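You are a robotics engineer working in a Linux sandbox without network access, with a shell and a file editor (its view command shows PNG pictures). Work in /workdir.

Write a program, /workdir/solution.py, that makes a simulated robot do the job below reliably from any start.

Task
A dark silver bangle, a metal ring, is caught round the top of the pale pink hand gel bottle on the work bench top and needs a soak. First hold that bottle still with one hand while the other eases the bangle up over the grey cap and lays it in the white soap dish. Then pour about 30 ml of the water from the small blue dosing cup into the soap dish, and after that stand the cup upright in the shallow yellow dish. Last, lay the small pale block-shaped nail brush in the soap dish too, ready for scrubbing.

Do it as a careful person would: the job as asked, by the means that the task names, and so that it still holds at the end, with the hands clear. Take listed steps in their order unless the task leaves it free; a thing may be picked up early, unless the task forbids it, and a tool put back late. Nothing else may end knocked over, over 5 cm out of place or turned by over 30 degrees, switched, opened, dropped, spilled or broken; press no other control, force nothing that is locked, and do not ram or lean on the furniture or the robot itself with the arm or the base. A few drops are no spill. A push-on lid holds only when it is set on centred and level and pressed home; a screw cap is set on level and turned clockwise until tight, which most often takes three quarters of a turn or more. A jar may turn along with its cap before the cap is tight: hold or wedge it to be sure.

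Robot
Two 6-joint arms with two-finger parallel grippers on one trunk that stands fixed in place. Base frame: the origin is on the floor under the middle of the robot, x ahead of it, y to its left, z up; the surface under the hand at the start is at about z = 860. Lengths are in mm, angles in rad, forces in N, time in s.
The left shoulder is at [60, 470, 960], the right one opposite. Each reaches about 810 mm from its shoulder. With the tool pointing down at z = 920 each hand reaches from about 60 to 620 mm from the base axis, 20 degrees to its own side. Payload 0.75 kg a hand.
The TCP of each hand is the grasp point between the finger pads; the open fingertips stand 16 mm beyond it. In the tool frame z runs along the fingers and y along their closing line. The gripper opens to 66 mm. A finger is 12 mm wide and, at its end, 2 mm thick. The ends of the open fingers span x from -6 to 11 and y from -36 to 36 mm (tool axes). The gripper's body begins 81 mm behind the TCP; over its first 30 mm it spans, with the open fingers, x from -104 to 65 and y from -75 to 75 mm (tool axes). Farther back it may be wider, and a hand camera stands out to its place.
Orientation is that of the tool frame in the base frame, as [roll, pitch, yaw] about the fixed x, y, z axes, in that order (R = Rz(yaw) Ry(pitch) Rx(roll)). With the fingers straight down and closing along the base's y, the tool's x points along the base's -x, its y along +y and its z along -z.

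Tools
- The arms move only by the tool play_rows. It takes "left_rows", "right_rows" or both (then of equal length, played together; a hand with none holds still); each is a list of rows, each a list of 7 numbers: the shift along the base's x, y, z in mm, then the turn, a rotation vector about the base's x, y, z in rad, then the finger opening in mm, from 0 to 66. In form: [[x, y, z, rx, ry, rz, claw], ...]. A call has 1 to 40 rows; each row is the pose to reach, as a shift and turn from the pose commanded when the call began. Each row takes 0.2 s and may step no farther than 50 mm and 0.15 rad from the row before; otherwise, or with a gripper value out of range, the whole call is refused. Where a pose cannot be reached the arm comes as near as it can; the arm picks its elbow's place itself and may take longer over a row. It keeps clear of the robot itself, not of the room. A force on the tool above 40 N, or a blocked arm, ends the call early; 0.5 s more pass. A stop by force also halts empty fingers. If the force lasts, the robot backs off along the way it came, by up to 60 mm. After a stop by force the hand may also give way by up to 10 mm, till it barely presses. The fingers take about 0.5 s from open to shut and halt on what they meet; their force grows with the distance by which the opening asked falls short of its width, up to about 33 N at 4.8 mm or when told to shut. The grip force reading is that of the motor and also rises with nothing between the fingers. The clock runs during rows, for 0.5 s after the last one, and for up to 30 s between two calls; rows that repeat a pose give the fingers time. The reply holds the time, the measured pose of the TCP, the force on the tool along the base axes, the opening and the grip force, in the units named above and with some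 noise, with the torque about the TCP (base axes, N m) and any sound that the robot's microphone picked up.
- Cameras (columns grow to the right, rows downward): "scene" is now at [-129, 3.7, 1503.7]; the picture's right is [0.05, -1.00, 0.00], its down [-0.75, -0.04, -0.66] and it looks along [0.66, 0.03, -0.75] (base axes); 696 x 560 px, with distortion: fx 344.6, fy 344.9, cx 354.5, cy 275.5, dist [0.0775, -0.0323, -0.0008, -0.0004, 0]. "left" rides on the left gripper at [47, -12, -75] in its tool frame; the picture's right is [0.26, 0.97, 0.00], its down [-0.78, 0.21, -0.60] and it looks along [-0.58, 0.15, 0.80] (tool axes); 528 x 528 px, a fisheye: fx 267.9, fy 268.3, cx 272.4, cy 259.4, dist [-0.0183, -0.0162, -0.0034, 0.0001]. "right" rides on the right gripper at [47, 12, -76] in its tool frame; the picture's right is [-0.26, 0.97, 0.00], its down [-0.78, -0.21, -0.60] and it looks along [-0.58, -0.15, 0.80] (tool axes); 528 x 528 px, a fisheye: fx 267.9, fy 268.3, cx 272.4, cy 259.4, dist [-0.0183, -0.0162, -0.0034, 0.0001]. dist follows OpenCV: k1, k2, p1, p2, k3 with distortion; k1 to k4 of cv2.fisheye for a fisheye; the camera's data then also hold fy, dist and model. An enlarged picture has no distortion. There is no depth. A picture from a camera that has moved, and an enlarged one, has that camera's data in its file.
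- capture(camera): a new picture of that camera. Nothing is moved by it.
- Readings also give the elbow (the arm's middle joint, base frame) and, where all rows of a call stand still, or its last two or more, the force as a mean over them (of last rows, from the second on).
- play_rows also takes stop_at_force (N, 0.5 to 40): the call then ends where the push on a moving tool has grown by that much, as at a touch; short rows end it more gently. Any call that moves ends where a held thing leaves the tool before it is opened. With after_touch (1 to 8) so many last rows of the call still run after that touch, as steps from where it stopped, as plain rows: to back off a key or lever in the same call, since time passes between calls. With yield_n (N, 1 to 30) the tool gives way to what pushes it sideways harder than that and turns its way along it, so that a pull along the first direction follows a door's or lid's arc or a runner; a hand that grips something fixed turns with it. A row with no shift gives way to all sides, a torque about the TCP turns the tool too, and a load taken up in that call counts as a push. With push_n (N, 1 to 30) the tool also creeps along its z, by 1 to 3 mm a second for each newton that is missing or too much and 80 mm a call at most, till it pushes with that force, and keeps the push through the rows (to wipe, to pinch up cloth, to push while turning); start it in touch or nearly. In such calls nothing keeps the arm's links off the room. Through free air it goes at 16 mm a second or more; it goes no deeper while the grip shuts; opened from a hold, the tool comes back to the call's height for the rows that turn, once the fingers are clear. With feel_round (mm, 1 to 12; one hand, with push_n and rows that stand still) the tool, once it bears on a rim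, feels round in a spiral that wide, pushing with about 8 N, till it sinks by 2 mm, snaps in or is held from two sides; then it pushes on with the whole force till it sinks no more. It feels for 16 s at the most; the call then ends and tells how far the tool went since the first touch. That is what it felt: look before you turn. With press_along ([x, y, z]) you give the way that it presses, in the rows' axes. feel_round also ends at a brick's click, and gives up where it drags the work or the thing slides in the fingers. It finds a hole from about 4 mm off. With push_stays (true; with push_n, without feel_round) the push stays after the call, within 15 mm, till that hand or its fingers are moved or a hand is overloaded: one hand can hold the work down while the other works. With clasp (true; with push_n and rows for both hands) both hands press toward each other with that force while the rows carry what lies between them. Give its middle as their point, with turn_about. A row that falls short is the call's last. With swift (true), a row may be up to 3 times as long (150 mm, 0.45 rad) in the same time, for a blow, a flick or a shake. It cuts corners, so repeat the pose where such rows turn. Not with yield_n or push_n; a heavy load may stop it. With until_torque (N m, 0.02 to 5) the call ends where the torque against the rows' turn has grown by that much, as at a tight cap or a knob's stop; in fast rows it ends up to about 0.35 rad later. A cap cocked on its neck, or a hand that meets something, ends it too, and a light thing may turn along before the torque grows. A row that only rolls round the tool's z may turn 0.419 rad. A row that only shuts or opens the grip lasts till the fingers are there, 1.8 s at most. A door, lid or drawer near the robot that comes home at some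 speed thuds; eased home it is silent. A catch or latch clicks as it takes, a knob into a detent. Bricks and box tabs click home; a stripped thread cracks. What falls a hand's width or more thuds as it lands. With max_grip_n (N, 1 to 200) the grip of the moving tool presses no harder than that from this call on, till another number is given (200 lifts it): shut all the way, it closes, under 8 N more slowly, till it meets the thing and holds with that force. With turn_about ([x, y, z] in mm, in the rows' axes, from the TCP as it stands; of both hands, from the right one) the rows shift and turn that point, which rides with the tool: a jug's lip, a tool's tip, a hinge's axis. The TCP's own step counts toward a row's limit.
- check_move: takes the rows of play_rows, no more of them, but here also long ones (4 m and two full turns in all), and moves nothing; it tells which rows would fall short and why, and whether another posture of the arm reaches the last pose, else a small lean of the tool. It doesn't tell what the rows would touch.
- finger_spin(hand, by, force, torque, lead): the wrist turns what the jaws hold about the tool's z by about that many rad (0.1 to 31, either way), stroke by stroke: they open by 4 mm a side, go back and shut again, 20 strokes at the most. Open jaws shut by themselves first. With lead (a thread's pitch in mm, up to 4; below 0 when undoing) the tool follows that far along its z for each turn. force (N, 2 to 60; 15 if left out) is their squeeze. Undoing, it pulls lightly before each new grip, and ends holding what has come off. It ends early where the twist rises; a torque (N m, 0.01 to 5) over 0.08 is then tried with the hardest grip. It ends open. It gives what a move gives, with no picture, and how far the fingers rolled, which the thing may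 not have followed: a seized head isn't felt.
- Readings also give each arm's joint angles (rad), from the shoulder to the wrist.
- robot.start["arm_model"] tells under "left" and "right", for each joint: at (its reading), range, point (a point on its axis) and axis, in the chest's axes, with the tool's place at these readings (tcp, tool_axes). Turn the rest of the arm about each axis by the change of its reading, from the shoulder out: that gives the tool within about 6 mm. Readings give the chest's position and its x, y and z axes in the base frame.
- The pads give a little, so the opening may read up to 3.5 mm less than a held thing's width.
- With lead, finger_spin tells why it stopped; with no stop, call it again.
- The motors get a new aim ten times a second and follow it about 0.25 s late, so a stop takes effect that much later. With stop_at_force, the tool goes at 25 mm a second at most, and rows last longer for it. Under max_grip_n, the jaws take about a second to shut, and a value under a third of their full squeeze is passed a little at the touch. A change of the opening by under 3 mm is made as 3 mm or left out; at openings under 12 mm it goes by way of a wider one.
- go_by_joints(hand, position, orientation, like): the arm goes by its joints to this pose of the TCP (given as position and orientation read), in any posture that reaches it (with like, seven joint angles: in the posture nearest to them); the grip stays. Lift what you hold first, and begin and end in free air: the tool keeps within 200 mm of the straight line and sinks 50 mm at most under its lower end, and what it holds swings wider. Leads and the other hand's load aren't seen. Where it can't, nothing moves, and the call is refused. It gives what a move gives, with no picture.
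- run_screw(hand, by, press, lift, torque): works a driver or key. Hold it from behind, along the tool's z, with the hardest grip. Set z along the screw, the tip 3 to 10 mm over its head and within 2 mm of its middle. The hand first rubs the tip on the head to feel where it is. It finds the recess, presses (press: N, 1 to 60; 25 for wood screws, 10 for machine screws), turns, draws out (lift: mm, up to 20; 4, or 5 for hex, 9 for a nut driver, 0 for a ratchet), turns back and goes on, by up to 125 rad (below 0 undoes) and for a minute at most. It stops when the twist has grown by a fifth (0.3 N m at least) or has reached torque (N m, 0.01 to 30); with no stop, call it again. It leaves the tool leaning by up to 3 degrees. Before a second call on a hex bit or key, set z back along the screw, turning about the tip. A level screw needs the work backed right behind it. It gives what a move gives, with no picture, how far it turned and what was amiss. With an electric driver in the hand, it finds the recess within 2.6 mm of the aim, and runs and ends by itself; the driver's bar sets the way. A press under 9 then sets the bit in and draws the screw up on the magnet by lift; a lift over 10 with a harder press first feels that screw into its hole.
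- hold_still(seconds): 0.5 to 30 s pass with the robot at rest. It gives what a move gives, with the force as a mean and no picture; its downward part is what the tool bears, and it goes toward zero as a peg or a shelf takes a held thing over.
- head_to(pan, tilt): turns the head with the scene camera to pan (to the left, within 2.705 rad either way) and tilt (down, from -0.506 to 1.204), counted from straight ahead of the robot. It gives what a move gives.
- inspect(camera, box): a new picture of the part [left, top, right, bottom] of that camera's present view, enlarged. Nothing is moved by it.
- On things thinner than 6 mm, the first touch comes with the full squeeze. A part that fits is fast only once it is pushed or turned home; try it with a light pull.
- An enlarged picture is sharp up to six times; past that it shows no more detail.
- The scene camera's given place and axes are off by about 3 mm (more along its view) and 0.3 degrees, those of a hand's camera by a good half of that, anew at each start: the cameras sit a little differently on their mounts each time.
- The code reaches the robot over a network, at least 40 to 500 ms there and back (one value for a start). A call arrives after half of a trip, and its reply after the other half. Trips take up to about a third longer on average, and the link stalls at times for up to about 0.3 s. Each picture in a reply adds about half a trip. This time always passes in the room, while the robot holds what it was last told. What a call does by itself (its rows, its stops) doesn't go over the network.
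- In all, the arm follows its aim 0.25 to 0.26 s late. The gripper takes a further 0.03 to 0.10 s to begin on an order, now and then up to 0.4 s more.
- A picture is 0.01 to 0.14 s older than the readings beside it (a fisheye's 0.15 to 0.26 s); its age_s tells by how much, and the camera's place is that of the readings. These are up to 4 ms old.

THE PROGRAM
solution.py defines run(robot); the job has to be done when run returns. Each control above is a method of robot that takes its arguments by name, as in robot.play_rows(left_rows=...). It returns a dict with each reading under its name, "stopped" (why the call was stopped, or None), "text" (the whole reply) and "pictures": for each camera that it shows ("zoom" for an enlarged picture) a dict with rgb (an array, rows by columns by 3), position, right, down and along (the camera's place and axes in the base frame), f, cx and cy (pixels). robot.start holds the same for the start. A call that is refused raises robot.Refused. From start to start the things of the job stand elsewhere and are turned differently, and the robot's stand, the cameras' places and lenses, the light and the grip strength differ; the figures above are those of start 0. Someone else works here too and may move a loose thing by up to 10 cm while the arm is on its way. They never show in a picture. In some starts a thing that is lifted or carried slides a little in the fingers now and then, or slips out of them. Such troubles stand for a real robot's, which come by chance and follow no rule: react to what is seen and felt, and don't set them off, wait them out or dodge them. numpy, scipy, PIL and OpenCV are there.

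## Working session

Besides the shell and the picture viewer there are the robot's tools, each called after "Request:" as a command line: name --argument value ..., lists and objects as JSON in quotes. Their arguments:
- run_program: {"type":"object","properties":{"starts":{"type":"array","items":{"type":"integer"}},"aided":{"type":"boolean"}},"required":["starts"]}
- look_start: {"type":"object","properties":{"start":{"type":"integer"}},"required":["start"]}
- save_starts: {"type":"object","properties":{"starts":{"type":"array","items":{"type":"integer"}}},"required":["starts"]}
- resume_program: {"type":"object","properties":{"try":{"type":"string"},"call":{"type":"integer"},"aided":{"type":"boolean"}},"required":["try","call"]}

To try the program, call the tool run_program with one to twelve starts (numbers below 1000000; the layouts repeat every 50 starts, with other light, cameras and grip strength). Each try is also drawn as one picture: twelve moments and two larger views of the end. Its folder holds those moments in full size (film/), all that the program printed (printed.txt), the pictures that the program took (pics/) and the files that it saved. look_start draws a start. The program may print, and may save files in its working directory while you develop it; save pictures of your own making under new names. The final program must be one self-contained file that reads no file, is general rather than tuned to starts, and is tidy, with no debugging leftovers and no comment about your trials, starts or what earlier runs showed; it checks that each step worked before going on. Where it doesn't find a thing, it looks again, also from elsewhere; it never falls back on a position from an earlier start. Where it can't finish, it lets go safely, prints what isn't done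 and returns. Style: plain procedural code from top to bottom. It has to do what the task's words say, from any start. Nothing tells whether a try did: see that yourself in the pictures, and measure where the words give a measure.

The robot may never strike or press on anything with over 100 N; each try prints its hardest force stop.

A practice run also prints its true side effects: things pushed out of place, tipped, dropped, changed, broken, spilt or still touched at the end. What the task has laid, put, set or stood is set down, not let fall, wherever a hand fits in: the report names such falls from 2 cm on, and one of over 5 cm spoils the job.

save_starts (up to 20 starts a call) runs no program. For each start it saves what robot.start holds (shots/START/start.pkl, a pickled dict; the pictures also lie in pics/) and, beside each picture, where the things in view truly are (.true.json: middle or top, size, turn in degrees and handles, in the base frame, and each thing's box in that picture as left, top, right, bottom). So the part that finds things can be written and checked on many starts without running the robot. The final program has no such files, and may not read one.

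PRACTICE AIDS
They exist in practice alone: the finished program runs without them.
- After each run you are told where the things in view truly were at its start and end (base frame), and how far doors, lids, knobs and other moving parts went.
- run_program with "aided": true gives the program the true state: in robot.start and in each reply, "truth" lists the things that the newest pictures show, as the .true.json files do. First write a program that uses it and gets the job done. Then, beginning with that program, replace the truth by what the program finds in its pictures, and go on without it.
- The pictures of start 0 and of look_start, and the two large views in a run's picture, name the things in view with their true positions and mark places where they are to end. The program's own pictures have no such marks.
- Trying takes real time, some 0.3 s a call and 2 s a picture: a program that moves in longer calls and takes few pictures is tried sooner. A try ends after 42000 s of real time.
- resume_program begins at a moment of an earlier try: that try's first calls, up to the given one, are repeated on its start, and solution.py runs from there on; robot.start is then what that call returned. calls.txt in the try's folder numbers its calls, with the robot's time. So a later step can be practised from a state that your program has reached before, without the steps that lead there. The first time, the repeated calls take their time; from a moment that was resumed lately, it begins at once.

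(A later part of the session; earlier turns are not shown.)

View /workdir/view/a.png

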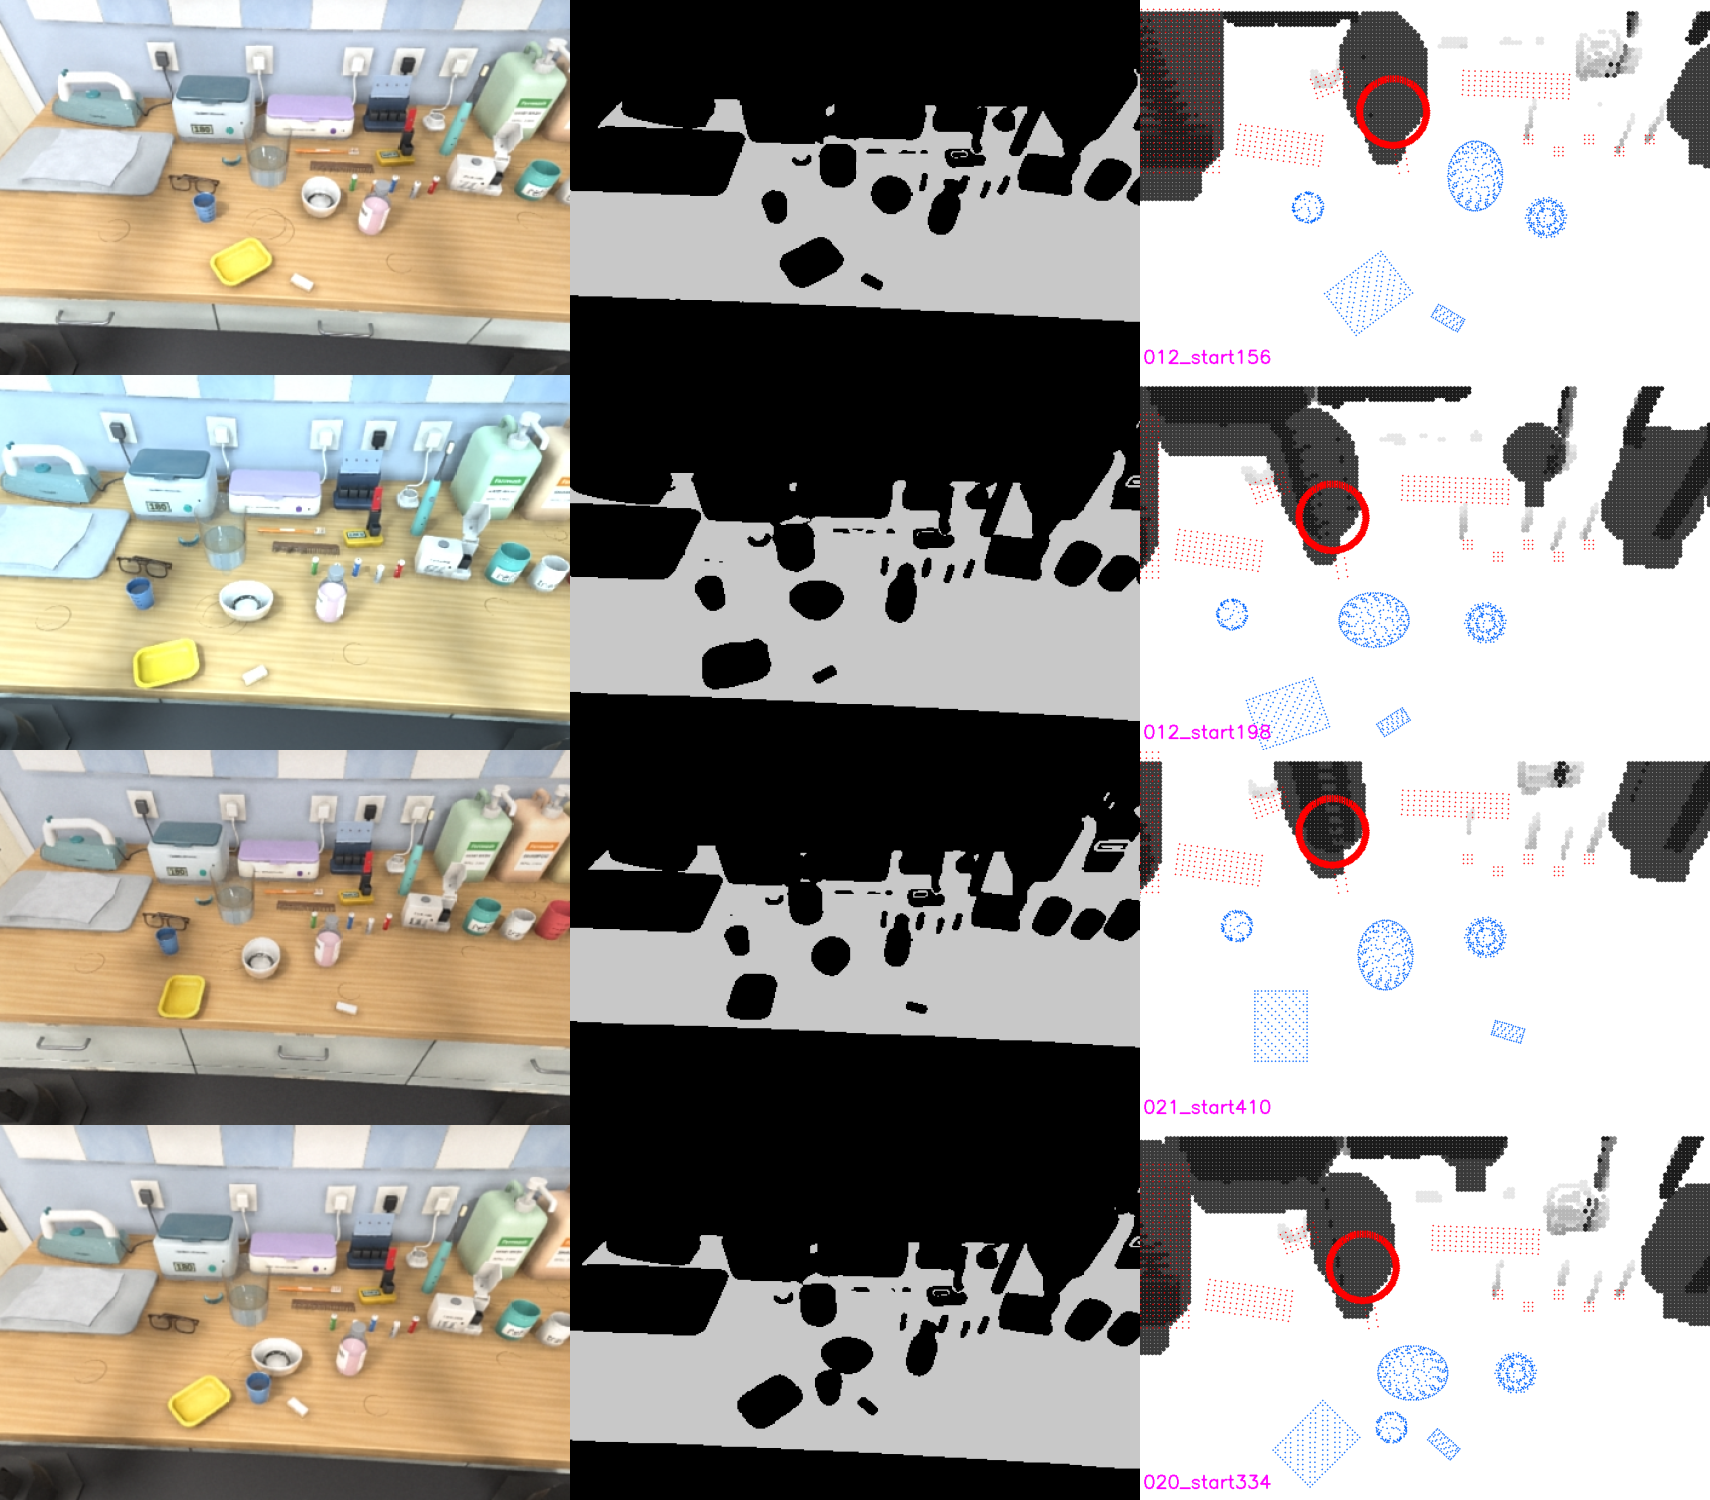

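```bash
cd /workdir; cat src/a_geom.py src/b_see.py
```

```text
"""Take a bangle off a bottle, lay it in a soap dish, pour water on it and add a nail brush.

Lengths are in mm and angles in rad. A pose is a 4 x 4 matrix in the base frame; the pose of a
thing is that of the middle of its foot, the bangle's that of its centre.
"""
import itertools
from types import SimpleNamespace

import cv2
import numpy as np
from scipy.spatial import cKDTree
from scipy.spatial.transform import Rotation

BENCH = 860.0
BENCH_AREA = (150, 660, -460, 520)
UP = np.array([0.0, 0.0, 1.0])

BOTTLE_RADIUS, BOTTLE_HEIGHT, CAP_RADIUS = 29.1, 136.0, 15.3
RING_RADIUS, RING_TUBE, RING_SEAT = 29.6, 4.5, 95.5
CUP_HEIGHT, CUP_FLOOR = 54.8, 2.8
CUP_FOOT_RADIUS, CUP_RIM_RADIUS, CUP_MOUTH_RADIUS = 21.9, 25.85, 23.8
SOAP_AXES, SOAP_WALL, SOAP_HEIGHT, SOAP_FLOOR = (57.5, 45.0), 3.5, 46.5, 5.0
YELLOW_HEIGHT, YELLOW_FLOOR = 20.0, 3.0
BRUSH_SIZE, BRUSH_HEIGHT = (50.0, 24.0), 13.0
HEIGHTS = {"bottle": BOTTLE_HEIGHT, "cup": CUP_HEIGHT, "soap dish": SOAP_HEIGHT,
           "yellow dish": YELLOW_HEIGHT, "brush": BRUSH_HEIGHT}
IN_DISH = {"bangle": 12.0, "brush": 16.0}
DOSE = 30.0
TIP = np.array([3.7, 0.0, 15.7])
OPEN = 66.0


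class Setback(Exception):
    """Something is not as expected; the step may be tried again after a new look."""


# ---------------------------------------------------------------- geometry

def unit(v):
    v = np.asarray(v, float)
    return v / (np.linalg.norm(v, axis=-1, keepdims=True) + 1e-12)


def turned(vector):
    return cv2.Rodrigues(np.array(vector, float))[0]


def turn_of(matrix):
    return Rotation.from_matrix(matrix[:3, :3]).as_rotvec()


def pose_of(place, turn=np.eye(3)):
    pose = np.eye(4)
    pose[:3, :3], pose[:3, 3] = turn, place
    return pose


def shifted(pose, shift):
    return pose_of(pose[:3, 3] + shift, pose[:3, :3])


def backed(pose, distance):
    return shifted(pose, -distance * pose[:3, 2])


def turned_about(pivot, vector):
    turn = turned(vector)
    return pose_of(pivot - turn @ pivot, turn)


def inverse(pose):
    return np.linalg.inv(pose)


def carried(pose, points):
    return np.asarray(points, float) @ pose[:3, :3].T + pose[:3, 3]


def heading(angle):
    return np.array([np.cos(angle), np.sin(angle), 0.0])


def bearing(vector):
    return np.arctan2(vector[1], vector[0])


def tilt_of(pose):
    return np.arccos(np.clip(pose[2, 2], -1, 1))


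def angle_between(a, b):
    return np.arccos(np.clip(unit(a) @ unit(b), -1, 1))


def gap(a, b):
    return np.linalg.norm(a[:3, 3] - b[:3, 3])


def between(a, b, share):
    turn = turned(share * turn_of(b[:3, :3] @ a[:3, :3].T))
    return pose_of(a[:3, 3] + share * (b[:3, 3] - a[:3, 3]), turn @ a[:3, :3])


def step_between(a, b):
    """The shift and the turn, about the base axes, that lead from one pose to another."""
    return np.r_[b[:3, 3] - a[:3, 3], turn_of(b[:3, :3] @ a[:3, :3].T)]


def stepped(pose, step):
    return pose_of(pose[:3, 3] + step[:3], turned(step[3:]) @ pose[:3, :3])


def tool_turn(azimuth, lean, roll=0.0):
    """Fingers leaning from straight down toward an azimuth; at roll 0 the camera is beneath."""
    return turned(azimuth * UP) @ turned([0, np.pi - lean, 0]) @ turned(roll * UP)


def oval(a, b, z, count=48):
    angle = np.linspace(0, 2 * np.pi, count, endpoint=False)
    return np.stack([a * np.cos(angle), b * np.sin(angle), np.full(count, float(z))], 1)


def circle(radius, z, count=48):
    return oval(radius, radius, z, count)


def rounded_box(length, width, corner, z):
    points = circle(corner, z, 32) @ turned(np.pi / 32 * UP)
    return points + np.sign(points) * [length / 2 - corner, width / 2 - corner, 0]


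def centre_of(name, pose):
    return carried(pose, HEIGHTS.get(name, 0) / 2 * UP)


def cup_bore(z):
    """The cup's inner radius at a height."""
    return CUP_MOUTH_RADIUS - 0.081 * (CUP_HEIGHT - z)


def finger_corners(side, width, back):
    """The corners of a finger's cross-section that far behind its tip, in the tool frame."""
    taper = min(back, 58)
    inner, outer = width / 2 + 0.099 * taper, width / 2 + 2.1 + 0.435 * taper
    return np.array([[x, side * y, TIP[2] - back]
                     for x in (-1.2 - 0.358 * taper, 8.7 + 0.2 * taper) for y in (inner, outer)])


# ---------------------------------------------------------------- pictures

def view_of(picture):
    """A picture with its camera's pose and, for each pixel, how well it has each colour."""
    view = dict(picture)
    axes = Rotation.from_matrix(np.stack([picture[k] for k in ("right", "down", "along")], 1))
    view["pose"] = pose_of(picture["position"], axes.as_matrix())
    view["smooth"] = cv2.GaussianBlur(picture["rgb"].astype(np.float32), (0, 0), 0.8)
    red, green, blue = cv2.split(np.log(view["smooth"] + 6))
    warm, gold = red - green, green - blue
    wood = (abs(warm - 0.2) < 0.17) & (abs(gold - 0.39) < 0.17) & (green > 4.3)
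    if wood.mean() > 0.05:
        warm = warm + np.clip(0.2 - np.median(warm[wood]), -0.1, 0.1)
        gold = gold + np.clip(0.38 - np.median(gold[wood]), -0.1, 0.1)
    light = green - (np.median(green[wood]) if wood.mean() > 0.05 else 5.2)
    lit = ramp(light, -1.0, -0.7)
    pale = ramp(gold, 0.28, 0.16) * ramp(warm + gold, -0.27, -0.15) * lit
    neutral = pale * ramp(warm, 0.17, 0.1)
    view["bare"] = np.float32(np.hypot(warm - 0.2, gold - 0.38) < 0.17)
    wooden = view["bare"] * ramp(light, -0.6, -0.4)
    view["colour"] = {
        "blue": ramp(warm + gold, -0.08, -0.28) * ramp(light, -1.6, -1.2),
        "yellow": ramp(gold - 2 * warm, 0.12, 0.32) * ramp(gold, 0.2, 0.3) * lit,
        "pale": pale,
        "pink": ramp(gold, 0.17, 0.08) * ramp(warm, 0.07, 0.15) * lit,
        "grey": neutral,
        "white": neutral * ramp(light, -0.35, -0.1),
        "dark": ramp(light, -0.45, -0.85),
        "wooden": wooden,
        "raised": wooden * ramp(green - cv2.GaussianBlur(green, (0, 0), 2), -0.025, 0.025),
    }
    view["blueness"] = blue - red
    view["black"] = (light < -0.85) & (warm + gold > -0.2)
    view["hidden"] = np.zeros(wood.shape, np.uint8)
    return view


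def ramp(values, zero, one):
    return np.clip((values - zero) / (one - zero), 0, 1).astype(np.float32)


def project(view, points):
    x, y, z = ((np.atleast_2d(points) - view["pose"][:3, 3]) @ view["pose"][:3, :3]).T
    k = view.get("dist")
    if view.get("model") == "fisheye":
        radius = np.hypot(x, y) + 1e-9
        angle = np.minimum(np.arctan2(radius, z), 1.45)
        scale = angle * np.polyval([k[3], k[2], k[1], k[0], 1], angle ** 2) / radius
        x, y = x * scale, y * scale
    else:
        x, y = x / np.maximum(z, 1), y / np.maximum(z, 1)
        if k is not None:
            r2 = np.minimum(x * x + y * y, 2.5)
            scale = np.polyval([k[4], k[1], k[0], 1], r2)
            x, y = (x * scale + 2 * k[2] * x * y + k[3] * (r2 + 2 * x * x),
                    y * scale + 2 * k[3] * x * y + k[2] * (r2 + 2 * y * y))
    return np.stack([view["f"] * x + view["cx"], view.get("fy", view["f"]) * y + view["cy"]], 1)


def sampled(image, pixels, outside=0):
    pixels = np.clip(pixels, -9999, 9999).astype(np.float32)
    return cv2.remap(image, pixels[..., 0], pixels[..., 1], cv2.INTER_LINEAR,
                     borderValue=(outside,) * 3)


def hide(view, points):
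    """Leave out the part of a view that a convex solid covers."""
    pixels = np.clip(project(view, points), -9999, 9999).astype(np.int32)
    cv2.fillConvexPoly(view["hidden"], cv2.convexHull(pixels), 1)


# ---------------------------------------------------------------- finding things by colour

def patch(points, hole=None):
    """A flat convex patch, with or without a hole, as height and polygons."""
    return points[0, 2], [points[:, :2]] + ([] if hole is None else [hole[:, :2]])


PATCHES = {
    "bottle": [("grey", 0.3, patch(circle(12, BOTTLE_HEIGHT))),
               ("grey", -0.2, patch(circle(29, BOTTLE_HEIGHT), circle(22, 0))),
               ("pale", 0.4, patch(circle(24, 40))),
               ("pale", -0.3, patch(circle(56, 30), circle(46, 0))),
               ("pink", 0.4, patch(circle(27, 25))),
               ("pink", 0.3, patch(circle(20, 70)))],
    "cup": [("blue", 0.6, patch(circle(25, CUP_HEIGHT), circle(17, 0))),
            ("blue", 0.5, patch(circle(19, 20))),
            ("blue", -1.0, patch(circle(56, 30), circle(44, 0)))],
    "soap dish": [("white", 1.0, patch(oval(55, 43, SOAP_HEIGHT), oval(36, 26, 0))),
                  ("white", -1.0, patch(oval(70, 58, SOAP_HEIGHT), oval(60, 48, 0)))],
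    "yellow dish": [("yellow", 1.0, patch(rounded_box(118, 88, 26, YELLOW_HEIGHT),
                                          rounded_box(90, 60, 15, 0))),
                    ("yellow", -1.0, patch(rounded_box(144, 114, 36, YELLOW_HEIGHT),
                                           rounded_box(124, 94, 28, 0)))],
    "brush": [("white", 1.0, patch(rounded_box(42, 16, 1, BRUSH_HEIGHT))),
              ("pale", -1.5, patch(rounded_box(66, 40, 8, BRUSH_HEIGHT),
                                   rounded_box(52, 26, 3, 0)))],
    "back of brush": [("raised", 1.0, patch(rounded_box(42, 16, 1, BRUSH_HEIGHT))),
                      ("raised", -1.0, patch(rounded_box(60, 34, 6, 5), rounded_box(50, 24, 3, 0))),
                      ("wooden", 1.0, patch(rounded_box(60, 34, 6, 5), rounded_box(50, 24, 3, 0)))],
    "bangle": [("dark", 1.3, patch(circle(33, 0), circle(27, 0))),
               ("dark", -0.6, patch(circle(22, 0), circle(14, 0))),
               ("dark", -0.9, patch(circle(46, 0), circle(39, 0)))],
}
OBLONG = ("soap dish", "yellow dish", "brush", "back of brush")
SURE = {"bottle": 0.42, "bangle": 0.42, "cup": 0.47, "soap dish": 0.45, "yellow dish": 0.42,
        "brush": 0.6}


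def candidates(view, name, area, level=BENCH, cell=2.0):
    """The places in an area that look most like the thing, as (likeness, pose), best first."""
    margin = 76
    xs = np.arange(area[0] - margin, area[1] + margin, cell)
    ys = np.arange(area[2] - margin, area[3] + margin, cell)
    grid = np.stack([*np.meshgrid(xs, ys), np.full((len(ys), len(xs)), level)], -1)
    layers = [sampled(view["colour"][colour] * (view["hidden"] == 0),
                      project(view, grid.reshape(-1, 3) + z * UP).reshape(len(ys), len(xs), 2))
              for colour, _, (z, _) in PATCHES[name]]
    yaws = np.radians(np.arange(0, 180, 10) if name in OBLONG else [0])
    half = int(margin / cell)
    scores = np.zeros((len(yaws), len(ys), len(xs)), np.float32)
    for score, yaw in zip(scores, yaws):
        for layer, (_, weight, (_, polygons)) in zip(layers, PATCHES[name]):
            kernel = np.zeros((2 * half + 1, 2 * half + 1), np.float32)
            corners = [(p @ turned(yaw * UP)[:2, :2].T / cell + half) * 16 for p in polygons]
            cv2.fillPoly(kernel, [c.astype(np.int32) for c in corners], 1.0, shift=4)
            score += weight * cv2.filter2D(layer, -1, kernel / kernel.sum())
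    best = np.pad(scores.max(0)[half:-half, half:-half], half, constant_values=-1)
    found = []
    for _ in range(3):
        row, column = np.unravel_index(best.argmax(), best.shape)
        yaw = yaws[scores[:, row, column].argmax()]
        found.append((float(best[row, column]), pose_of(grid[row, column], turned(yaw * UP))))
        cv2.circle(best, (int(column), int(row)), int(30 / cell), -1, -1)
    return found


# ---------------------------------------------------------------- outlines
# An outline is a list of (points, tangents, colour). The colour, where one is named, lies on
# the side to the right of the tangent as the picture shows it.

def hull_outline(points, eye, colour, count=60):
    axis = unit(points.mean(0) - eye)
    across = unit(np.cross(axis, [0.31, 0.53, 0.79]))
    flat = (points - eye) @ np.stack([across, np.cross(axis, across)], 1)
    flat *= 1000 / np.maximum((points - eye) @ axis, 1)[:, None]
    order = cv2.convexHull(flat.astype(np.float32), returnPoints=False).ravel()
    order = np.r_[order, order[0]]
    path = np.r_[0, np.cumsum(np.linalg.norm(np.diff(flat[order], axis=0), axis=1))]
    at = (np.arange(count) + 0.5) / count * path[-1]
    edge = np.searchsorted(path, at) - 1
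    start, end = points[order[edge]], points[order[edge + 1]]
    share = (at - path[edge]) / (path[edge + 1] - path[edge])
    return start + share[:, None] * (end - start), unit(end - start), colour


def line_outline(start, end, colour, count):
    share = np.linspace(0.1, 0.9, count)[:, None]
    return start + share * (end - start), np.tile(unit(end - start), (count, 1)), colour


def part(curve, keep):
    return curve[0][keep], curve[1][keep], curve[2]


def ring_outline(eye):
    centres = circle(RING_RADIUS, 0, 56)
    along = unit(np.cross(UP, centres))
    toward = eye - centres
    toward -= along * np.sum(toward * along, 1, keepdims=True)
    sine = np.minimum(RING_TUBE / np.linalg.norm(toward, axis=1, keepdims=True), 0.9)
    aside = np.cross(along, unit(toward)) * np.sqrt(1 - sine ** 2)
    curves = []
    for side in (1, -1):
        points = centres + RING_TUBE * (unit(toward) * sine + side * aside)
        passing = np.linalg.norm(np.cross(unit(points - eye)[:, None], centres - eye), axis=2)
        curves.append(part((points, -side * along, "dark"), passing.min(1) > RING_TUBE - 0.2))
    return curves


def outline(name, eye):
    """The edges that a thing shows to an eye, in the thing's own frame."""
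    if name == "bangle":
        return ring_outline(eye)
    if name == "front of bangle":
        return [part(curve, curve[0][:, :2] @ unit(eye[:2]) > -8) for curve in ring_outline(eye)]
    if name == "bottle":
        cap = np.vstack([circle(CAP_RADIUS, 120.5), circle(CAP_RADIUS, BOTTLE_HEIGHT - 0.3)])
        body = hull_outline(np.vstack([circle(27, 0.3), circle(BOTTLE_RADIUS, 2.5),
                                       circle(BOTTLE_RADIUS, 80)]), eye, None, 130)
        return [hull_outline(cap, eye, None, 50), part(body, body[0][:, 2] < 79)]
    if name == "cup":
        solid = np.vstack([circle(CUP_RIM_RADIUS, CUP_HEIGHT), circle(CUP_FOOT_RADIUS, 1)])
        curves = [hull_outline(solid, eye, "blue", 90)]
        if eye[2] > CUP_HEIGHT + 10:
            curves.append(hull_outline(circle(CUP_MOUTH_RADIUS, CUP_HEIGHT), eye, None))
        return curves
    if name == "soap dish":
        outer = hull_outline(oval(*SOAP_AXES, SOAP_HEIGHT), eye, "grey", 100)
        inner = hull_outline(oval(*np.subtract(SOAP_AXES, SOAP_WALL), SOAP_HEIGHT), eye, None, 80)
        outward = [np.sum(unit(np.cross(c[1], -UP))[:, :2] * unit(eye - c[0])[:, :2], 1)
                   for c in (outer, inner)]
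        return [part(outer, outward[0] < 0.12), part(inner, outward[1] > 0.12)]
    if name == "yellow dish":
        solid = np.vstack([rounded_box(119.5, 89.5, 26, z) for z in (17.5, YELLOW_HEIGHT)])
        return [hull_outline(solid, eye, "yellow", 100)]
    if name == "brush" and eye[2] < 0:
        solid = np.vstack([rounded_box(49, 23, 2, z) for z in (1, 6)])
        return [hull_outline(solid, eye, None, 70)]
    if name == "brush":
        solid = np.vstack([rounded_box(44, 18, 0.3, z) for z in (10.5, BRUSH_HEIGHT)])
        return [hull_outline(solid, eye, "grey", 70)]
    curves = []
    for side in (-1, 1):
        tip, middle, root = (finger_corners(side, OPEN, back) for back in (0, 25, 45))
        for start, end, count in ((root[0], tip[0], 20), (tip[0], tip[2], 10),
                                  (tip[3], middle[3], 14)):
            curves.append(line_outline(*(start, end)[::side], "dark", count))
    return curves


# ---------------------------------------------------------------- aligning outlines with edges

def edges_near(view, points, tangents, colour, radius):
    """For outline points: the distance in mm to the edge beside each, the change of that
    distance with a shift of the point, the edge's strength and whether the point is in sight."""
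    pixels = project(view, points)
    along = unit(project(view, points + 0.1 * tangents) - pixels)
    normal = np.stack([along[:, 1], -along[:, 0]], 1)
    slope = np.stack([np.sum((project(view, points + step) - pixels) * normal, 1)
                      for step in 0.1 * np.eye(3)], 1) / 0.1
    scale = np.linalg.norm(slope, axis=1) + 1e-9
    scope = float(np.clip(radius * np.median(scale), 1.5, 60))
    offsets = np.arange(-np.ceil(scope) - 3, np.ceil(scope) + 3.1, 0.5)
    lines = pixels[:, None] + normal[:, None] * offsets[None, :, None]
    shade = sum(sampled(view["smooth"], lines + k * along[:, None]) for k in (-2, 0, 2)) / 3
    strength = np.zeros(lines.shape[:2])
    strength[:, 1:-1] = np.linalg.norm(shade[:, 2:] - shade[:, :-2], axis=2)
    strength = strength / (strength + 6)
    if colour:
        share = sampled(view["colour"][colour], lines)
        fall = np.zeros_like(strength)
        fall[:, 5:-5] = np.clip(share[:, :-10] - share[:, 10:], 0, 1)
        strength *= cv2.blur(fall, (3, 1)) if radius > 1.2 else 0.5 + 0.5 * fall.max(1)[:, None]
    rows = np.arange(len(points))
    peak = (strength[:, 1:-1] >= strength[:, :-2]) & (strength[:, 1:-1] >= strength[:, 2:])
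    nearness = np.exp(-0.5 * (offsets / scope) ** 2) * (abs(offsets) <= scope)
    merit = strength[:, 1:-1] * peak * nearness[1:-1]
    best = merit.argmax(1) + 1
    before, top, after = (strength[rows, best + k] for k in (-1, 0, 1))
    offset = offsets[best] + 0.25 * np.clip((after - before) / (2 * top - before - after + 1e-9),
                                            -1, 1)
    beside = lines[:, abs(offsets) <= 3]
    blocked = view["hidden"] if colour == "dark" else view["hidden"] | view["black"]
    in_sight = sampled(blocked, beside, 1).max(1) == 0
    weight = top * (merit.max(1) > 0) * in_sight
    return offset / scale, slope / scale[:, None], weight, in_sight, 1 / scale


def align(view, things, pivot, spread, scope):
    """The rigid motion that lays the outlines of things, given as (name, pose), on the edges
    in a view. spread tells how far it is likely to shift along and turn about the base axes
    at the pivot. Also returns the share of the outlines in sight that is matched."""
    spread = np.maximum(spread, 1e-5)
    state, motion = np.zeros(6), np.eye(4)
    for radius in np.geomspace(scope, 0.7, 9):
        found = []
        for number, (name, pose) in enumerate(things):
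            pose = motion @ pose
            eye = carried(inverse(pose), view["pose"][:3, 3])
            for points, tangents, colour in outline(name, eye):
                if len(points):
                    points, tangents = carried(pose, points), tangents @ pose[:3, :3].T
                    found.append((points, np.full(len(points), number),
                                  *edges_near(view, points, tangents, colour, radius)))
        points, owner, miss, slope, weight, in_sight, pixel = map(np.concatenate, zip(*found))
        jacobian = np.hstack([slope, np.cross(points - pivot - state[:3], slope)])
        noise = np.maximum(0.25 * radius, np.maximum(0.25, 0.5 * pixel))
        change = np.zeros(6)
        for _ in range(4):
            left = (miss - jacobian @ change) / noise
            trust = weight ** 2 / (1 + left ** 2) / noise ** 2 * (2 if radius > 1.2 else 0.5)
            change = np.linalg.solve((jacobian.T * trust) @ jacobian + np.diag(spread ** -2.0),
                                     jacobian.T @ (trust * miss) - state / spread ** 2)
        state += change
        motion = shifted(turned_about(pivot, state[3:]), state[:3])
    left = (miss - jacobian @ change) / np.maximum(0.6, pixel)
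    matched = ramp(weight, 0.15, 0.55) * np.exp(-left ** 2)
    shares = np.bincount(owner, matched) / np.maximum(np.bincount(owner, in_sight),
                                                      0.4 * np.bincount(owner))
    return motion, np.prod(shares) ** (1 / len(shares))
```

```bash
cd /workdir; cat src/c_arm.py src/d_plan.py
```

```text
# ---------------------------------------------------------------- arms

SHOULDERS = {"left": np.array([60.0, 470.0, 960.0]), "right": np.array([60.0, -470.0, 960.0])}
UPPER_ARM, KINK, FOREARM, WRIST_TO_TCP = 305.9, 0.197, 300.0, 200.0
# How far the readings may be off, in the six joints and in a shift and a turn of the tool,
# and how much of that may change over each mm that the tool goes.
READING_DOUBT = np.diag([0.014, 0.004, 0.004, 0.035, 0.025, 0.036, 4, 4, 4, *[0.012] * 3]) ** 2
DRIFT = READING_DOUBT * np.repeat([0.00004, 0.0006], 6)


def tool_at(side, joints):
    waist, shoulder, elbow, twist, bend, roll = joints
    plane = turned(-waist * UP)
    upper, fore = (plane @ turned([0, shoulder + angle, 0]) for angle in (KINK, elbow))
    turn = fore @ turned(-twist * UP) @ turned([0, bend, 0]) @ turned(-roll * UP)
    return pose_of(SHOULDERS[side] + UPPER_ARM * upper[:, 2] + FOREARM * fore[:, 2]
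                   + WRIST_TO_TCP * turn[:, 2], turn)


def wrist_of(side, pose):
    return pose[:3, 3] - WRIST_TO_TCP * pose[:3, 2] - SHOULDERS[side]


def joints_at(side, pose):
    wrist = wrist_of(side, pose)
    fold = np.arccos(np.clip((wrist @ wrist - UPPER_ARM ** 2 - FOREARM ** 2)
                             / (2 * UPPER_ARM * FOREARM), -1, 0.98))
    upper = (np.arctan2(np.hypot(*wrist[:2]), wrist[2])
             - np.arctan2(FOREARM * np.sin(fold), UPPER_ARM + FOREARM * np.cos(fold)))
    turn = (turned(bearing(wrist) * UP) @ turned([0, upper + fold, 0])).T @ pose[:3, :3]
    return np.array([-bearing(wrist), upper - KINK, fold + KINK, -bearing(turn[:, 2]),
                     tilt_of(turn), np.arctan2(-turn[2, 1], -turn[2, 0])])


def friction_at(side, pose):
    """By how much each joint trails its aim, to either side."""
    shoulder = 0.0055 + 0.00003 * np.hypot(*wrist_of(side, pose)[:2])
    return np.array([0.002, shoulder, 0.007, 0.001, 0.003, 0.001])


def influence(side, pose):
    """How each error of the readings shifts and turns the tool at a pose."""
    joints = joints_at(side, pose)
    steps = [step_between(tool_at(side, joints), tool_at(side, joints + 1e-4 * joint)) / 1e-4
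             for joint in np.eye(6)]
    return np.hstack([np.transpose(steps), np.eye(6)])


def new_arm(robot, side):
    """An arm's state. error is what its readings are seen to be off by, and doubt the covariance
    of that. slack is how far each joint's aim is pushed into its friction.
    mount is the camera's pose on the tool as given, and eye as measured against the open fingers.
    load names the thing in the fingers, and hold is its pose on the tool."""
    arm = SimpleNamespace(robot=robot, side=side, claw=OPEN, error=np.zeros(12),
                          doubt=READING_DOUBT, slack=np.zeros(6), load=None, hold=None)
    take_readings(arm, robot.start)
    view = view_of(robot.start["pictures"][side])
    view["pose"] = arm.mount = inverse(arm.read) @ view["pose"]
    motion, match = align(view, [("fingers", np.eye(4))], np.zeros(3), [3, 3, 3, 0, 0, 0], 6)
    arm.eye = inverse(motion) @ arm.mount if match > 0.5 else arm.mount
    return arm


def take_readings(arm, reply):
    turn = Rotation.from_euler("xyz", reply[arm.side + "_orientation"]).as_matrix()
    arm.read = pose_of(reply[arm.side + "_position"], turn)
    arm.width = reply[arm.side + "_width"]


def tool_of(arm):
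    return stepped(arm.read, influence(arm.side, arm.read) @ arm.error)


def play(arm, steps, **options):
    rows = [[*map(float, step), float(arm.claw)] for step in steps]
    reply = arm.robot.play_rows(**{arm.side + "_rows": rows}, **options)
    take_readings(arm, reply)
    if arm.load and arm.width < 2.5:
        lost, arm.load = arm.load, None
        raise Setback(f"the {lost} has slipped out of the fingers")
    if reply["stopped"]:
        arm.slack = np.zeros(6)
        raise Setback(f"the {arm.side} arm was stopped: {reply['stopped']}")


def move(arm, goal, speed=30.0, rest=1):
    """A smooth, straight move at up to that many mm a row, and so many rows at rest. Each joint
    is aimed ahead by its friction, so that one that turns back does not stick."""
    start, end = arm.read, goal
    for _ in range(3):
        end = stepped(goal, -influence(arm.side, end) @ arm.error)
    step = step_between(start, end)
    length = max(np.linalg.norm(step[:3]), 330 * np.linalg.norm(step[3:]))
    count = int(1.3 * length / speed) + 2
    if count + rest > 37 or np.linalg.norm(step[3:]) > 2.6:
        move(arm, between(tool_of(arm), goal, 0.5), speed, 0)
        return move(arm, goal, speed, rest)
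    joints = joints_at(arm.side, start)
    aim = tool_at(arm.side, joints + arm.slack)
    steps = [np.zeros(6)]
    for share in np.linspace(0, 1, count + 1)[1:]:
        pose = between(start, end, share - 0.3 * np.sin(2 * np.pi * share) / (2 * np.pi))
        joints, before = joints_at(arm.side, pose), joints
        friction = friction_at(arm.side, pose)
        arm.slack = np.clip(arm.slack + 8 * (joints - before), -friction, friction)
        step = step_between(aim, tool_at(arm.side, joints + arm.slack))
        change = step - steps[-1]
        parts = int(max(np.linalg.norm(change[:3]) / 49, np.linalg.norm(change[3:]) / 0.145)) + 1
        steps += list(np.linspace(steps[-1], step, parts + 1)[1:])
    arm.doubt = arm.doubt + length * DRIFT
    play(arm, (steps[1:] + [steps[-1]] * rest)[:40])
    if rest and gap(tool_of(arm), goal) > 35:
        take_back(arm, goal[:3, 3] - tool_of(arm)[:3, 3])
        raise Setback(f"the {arm.side} hand is held up on its way")


def settle(arm, goal, tolerance, tries=3):
    """Move until the tool is within the tolerance, given as one length or along its axes,
    or rests on something."""
    for _ in range(tries):
        if np.linalg.norm(carried(inverse(goal), tool_of(arm)[:3, 3]) / tolerance) < 1:
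            return
        missing = goal[:3, 3] - tool_of(arm)[:3, 3]
        move(arm, goal, 20)
        if (goal[:3, 3] - tool_of(arm)[:3, 3]) @ missing > 0.75 * missing @ missing:
            return take_back(arm, 2 * missing)


def take_back(arm, push):
    """Draw the aim back by as much as it lies beyond what the tool has met."""
    play(arm, [np.r_[-share * push, 0, 0, 0] for share in (0.25, 0.5, 0.75, 1)])


def set_claw(arm, opening, force=None):
    arm.claw = opening
    play(arm, [np.zeros(6)], **({"max_grip_n": force} if force else {}))


# ---------------------------------------------------------------- room to move

def surface(profile, narrowing=1.0):
    """Points all over a round or oval thing whose profile is given as (radius, height)."""
    levels = [np.linspace(start, end, int(np.hypot(*np.subtract(end, start)) / 4) + 2)
              for start, end in zip(profile, profile[1:])]
    return np.vstack([oval(radius, narrowing * radius, z, int(1.5 * radius) + 1)
                      for radius, z in np.vstack(levels)])


def block(low, high, spacing):
    """Points all over a box between two corners."""
    axes = [np.linspace(a, b, int((b - a) / spacing) + 2) for a, b in zip(low, high)]
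    points = np.stack(np.meshgrid(*axes), -1).reshape(-1, 3)
    return points[((points == low) | (points == high)).any(1)]


SHAPES = {
    "bottle": surface([(BOTTLE_RADIUS, 0), (BOTTLE_RADIUS, 82), (13, 112), (CAP_RADIUS, 120),
                       (CAP_RADIUS, BOTTLE_HEIGHT), (0, BOTTLE_HEIGHT)]),
    "bangle": np.vstack([circle(RING_RADIUS + x, z) for x, z, _ in circle(RING_TUBE, 0, 8)]),
    "cup": surface([(0, 0), (CUP_FOOT_RADIUS, 0), (CUP_RIM_RADIUS, CUP_HEIGHT)]),
    "soap dish": surface([(0, 0), (42, 0), (SOAP_AXES[0], 34), (SOAP_AXES[0], SOAP_HEIGHT),
                          (SOAP_AXES[0] - SOAP_WALL, SOAP_HEIGHT)], SOAP_AXES[1] / SOAP_AXES[0]),
    "yellow dish": block((-58, -43, 0), (58, 43, YELLOW_HEIGHT), 6),
    "brush": block((-25, -12, 0), (25, 12, BRUSH_HEIGHT), 4),
}
HAND = np.vstack([block((-26, -76, -104), (26, 76, -66), 20),
                  block((26, -25, -102), (65, 25, -74), 20),
                  block((-106, -24, -144), (-26, 24, -98), 20),
                  block((-40, -26, -230), (26, 26, -104), 30)])
TRAVEL_HEIGHT = BENCH + 200
COST_LIMIT = 60
PARKED = {"left": np.array([300.0, 480.0, 1150.0]), "right": np.array([300.0, -480.0, 1150.0])}


def finger_points(width):
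    return np.vstack([finger_corners(side, width, back) for side in (-1, 1)
                      for back in (0, 4, 8, 13, 19, 26, 34, 43, 53, 65, 78)])


def load_points(name, hold):
    return carried(hold, SHAPES[name][::3]) if name else np.zeros((0, 3))


def end_points(arm, width):
    return np.vstack([finger_points(width), load_points(arm.load, arm.hold)])


def room_for(job, arm, touched):
    """What the hand's body must keep clear of, and what its fingers and their load must."""
    other = job.right if arm is job.left else job.left
    points = {name: carried(pose, SHAPES[name]) for name, pose in job.things.items()}
    points["hand"] = carried(tool_of(other), np.vstack([HAND, finger_points(other.width)]))
    return (cKDTree(np.vstack(list(points.values()))),
            cKDTree(np.vstack([p for name, p in points.items() if name not in touched])))


def strain(side, poses):
    """How near a series of poses takes the arm to its limits; about 1 is still easy."""
    joints = np.array([joints_at(side, pose) for pose in poses])
    span = np.linalg.norm([wrist_of(side, pose) for pose in poses], axis=1)
    excess = np.array([(span.max() - 550) / 22, (span.max() - 588) / 3, (240 - span.min()) / 40,
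                       (0.42 - joints[:, 4].min()) / 0.12, (joints[:, 4].max() - 1.9) / 0.1,
                       (abs(joints[:, [3, 5]]).max() - 2.4) / 0.2,
                       (abs(np.diff(joints, axis=0)).max(initial=0) - 1.4) / 0.5])
    return np.sum(np.maximum(excess, 0) ** 2)


def crowding(job, room, poses, ends):
    """How near a series of poses takes the hand, and the points at its end, to other things."""
    body, ends = (np.vstack([carried(pose, points) for pose in poses]) for points in (HAND, ends))

    def nearest(tree, points):
        return min(tree.query(points, distance_upper_bound=50)[0].min(), 50)

    clutter = nearest(job.clutter, np.vstack([body, ends]))
    shares = np.array([nearest(room[0], body) / 26, nearest(room[1], ends) / 14,
                       (body[:, 2].min() - BENCH) / 24])
    return (np.sum(14 * np.maximum(1 - shares, 0) ** 2 + 30 * np.maximum(1 - 2 * shares, 0) ** 2)
            + 4 * (1 - clutter / 50) ** 2 + 12 * max(1 - clutter / 18, 0) ** 2)


def best_of(job, side, room, options, ends, limit=np.inf):
    """The best of some options, each given as (cost, poses), with strain and crowding added.
    After a setback the costs are shaken up, so that the same way is not tried again."""
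    shake = 3 * job.attempt * np.random.default_rng(job.attempt).random(len(options))
    options = [(cost + extra, poses) for (cost, poses), extra in zip(options, shake)]
    best = (limit, None)
    for cost, poses in sorted(options, key=lambda option: option[0]):
        if cost < best[0]:
            cost += strain(side, poses)
        if cost < best[0]:
            cost += crowding(job, room, poses, ends)
        if cost < best[0]:
            best = (cost, poses)
    return best


def cheapest(job, arm, options, width, touched=(), limit=COST_LIMIT):
    room = room_for(job, arm, touched)
    _, poses = best_of(job, arm.side, room, options, end_points(arm, width), limit)
    if poses is None:
        raise Setback(f"the {arm.side} hand finds no free way")
    return poses


def effort(start, end):
    return np.linalg.norm(step_between(start, end)[3:]) + gap(start, end) / 200


def way(start, end, count=4):
    return [between(start, end, share) for share in np.linspace(0, 1, count)]


def travel(arm, goal):
    """Move high above the things; by way of the parking place where a joint would wrap round."""
    joints = np.array([joints_at(arm.side, pose) for pose in way(tool_of(arm), goal, 30)])
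    if abs(np.diff(joints, axis=0)).max() > 1.5 and arm.load != "cup":
        twist = (joints[0, 5] + joints[-1, 5] + joints[0, 3] + joints[-1, 3]) / 2
        halfway = between(tool_of(arm), goal, 0.5)[:3, 3]
        place = SHOULDERS[arm.side] + 400 * heading(bearing(halfway - SHOULDERS[arm.side]))
        azimuth = bearing(place - SHOULDERS[arm.side])
        move(arm, pose_of(place + 150 * UP, tool_turn(azimuth, 0.2, -np.clip(twist, -2, 2))), 45, 0)
    move(arm, goal, 22 if arm.load == "cup" else 45, 2)


def rise(job, arm):
    """Take the hand up to where it can travel, drawing it back as far as it needs."""
    start = tool_of(arm)
    if start[2, 3] < TRAVEL_HEIGHT - 12:
        top = shifted(start, (TRAVEL_HEIGHT - start[2, 3]) * UP)
        options = [(np.linalg.norm(shift) / 100, way(start, shifted(top, shift), 7)[1:])
                   for radius in (0, 30, 60, 100) for shift in circle(radius, 0, 8)]
        goal = cheapest(job, arm, options, arm.width, limit=np.inf)[-1]
        move(arm, goal, 22 if arm.load == "cup" else 40, 0)


def park(job, arm):
    """Take the hand out of the scene camera's way; a cup stays upright."""
    rise(job, arm)
    goal = pose_of(PARKED[arm.side], tool_turn(0, 0))
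    if arm.load == "cup":
        goal = pose_of(PARKED[arm.side] + [130, -60, -40], cup_turn(arm, -0.3))
    if gap(tool_of(arm), goal) > 30:
        travel(arm, goal)


def cup_turn(arm, azimuth):
    """The tool's turn that holds its cup upright, with the fingers toward an azimuth."""
    turn = arm.hold[:3, :3].T
    return turned((azimuth - bearing(turn[:, 2])) * UP) @ turn


def lookout(job, arm, name, near):
    """A pose at travel height from which the hand's camera sees a thing, with a free way down."""
    forward = heading(bearing(near[:3, 2] + 0.2 * unit(near[:3, 3] - SHOULDERS[arm.side])))
    best_sight = [0.14 if arm.load == "cup" else -0.12, 0, 1]
    options = []
    pitches = (0,) if arm.load == "cup" else (-0.25, 0, 0.25, 0.5)
    left = np.cross(UP, forward)
    for pitch, back, aside in itertools.product(pitches, range(-30, 200, 30), range(-60, 61, 30)):
        pose = pose_of([*(near[:3, 3] - back * forward + aside * left)[:2], TRAVEL_HEIGHT],
                       turned(pitch * left) @ near[:3, :3])
        sight = carried(inverse(pose), centre_of(name, job.things[name])) - arm.eye[:3, 3]
        options.append(((angle_between(sight, best_sight) / 0.3) ** 2 + abs(back) / 150
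                        + abs(aside) / 50 + abs(pitch), way(pose, near, 6)))
    return cheapest(job, arm, options, arm.width)[0]
```

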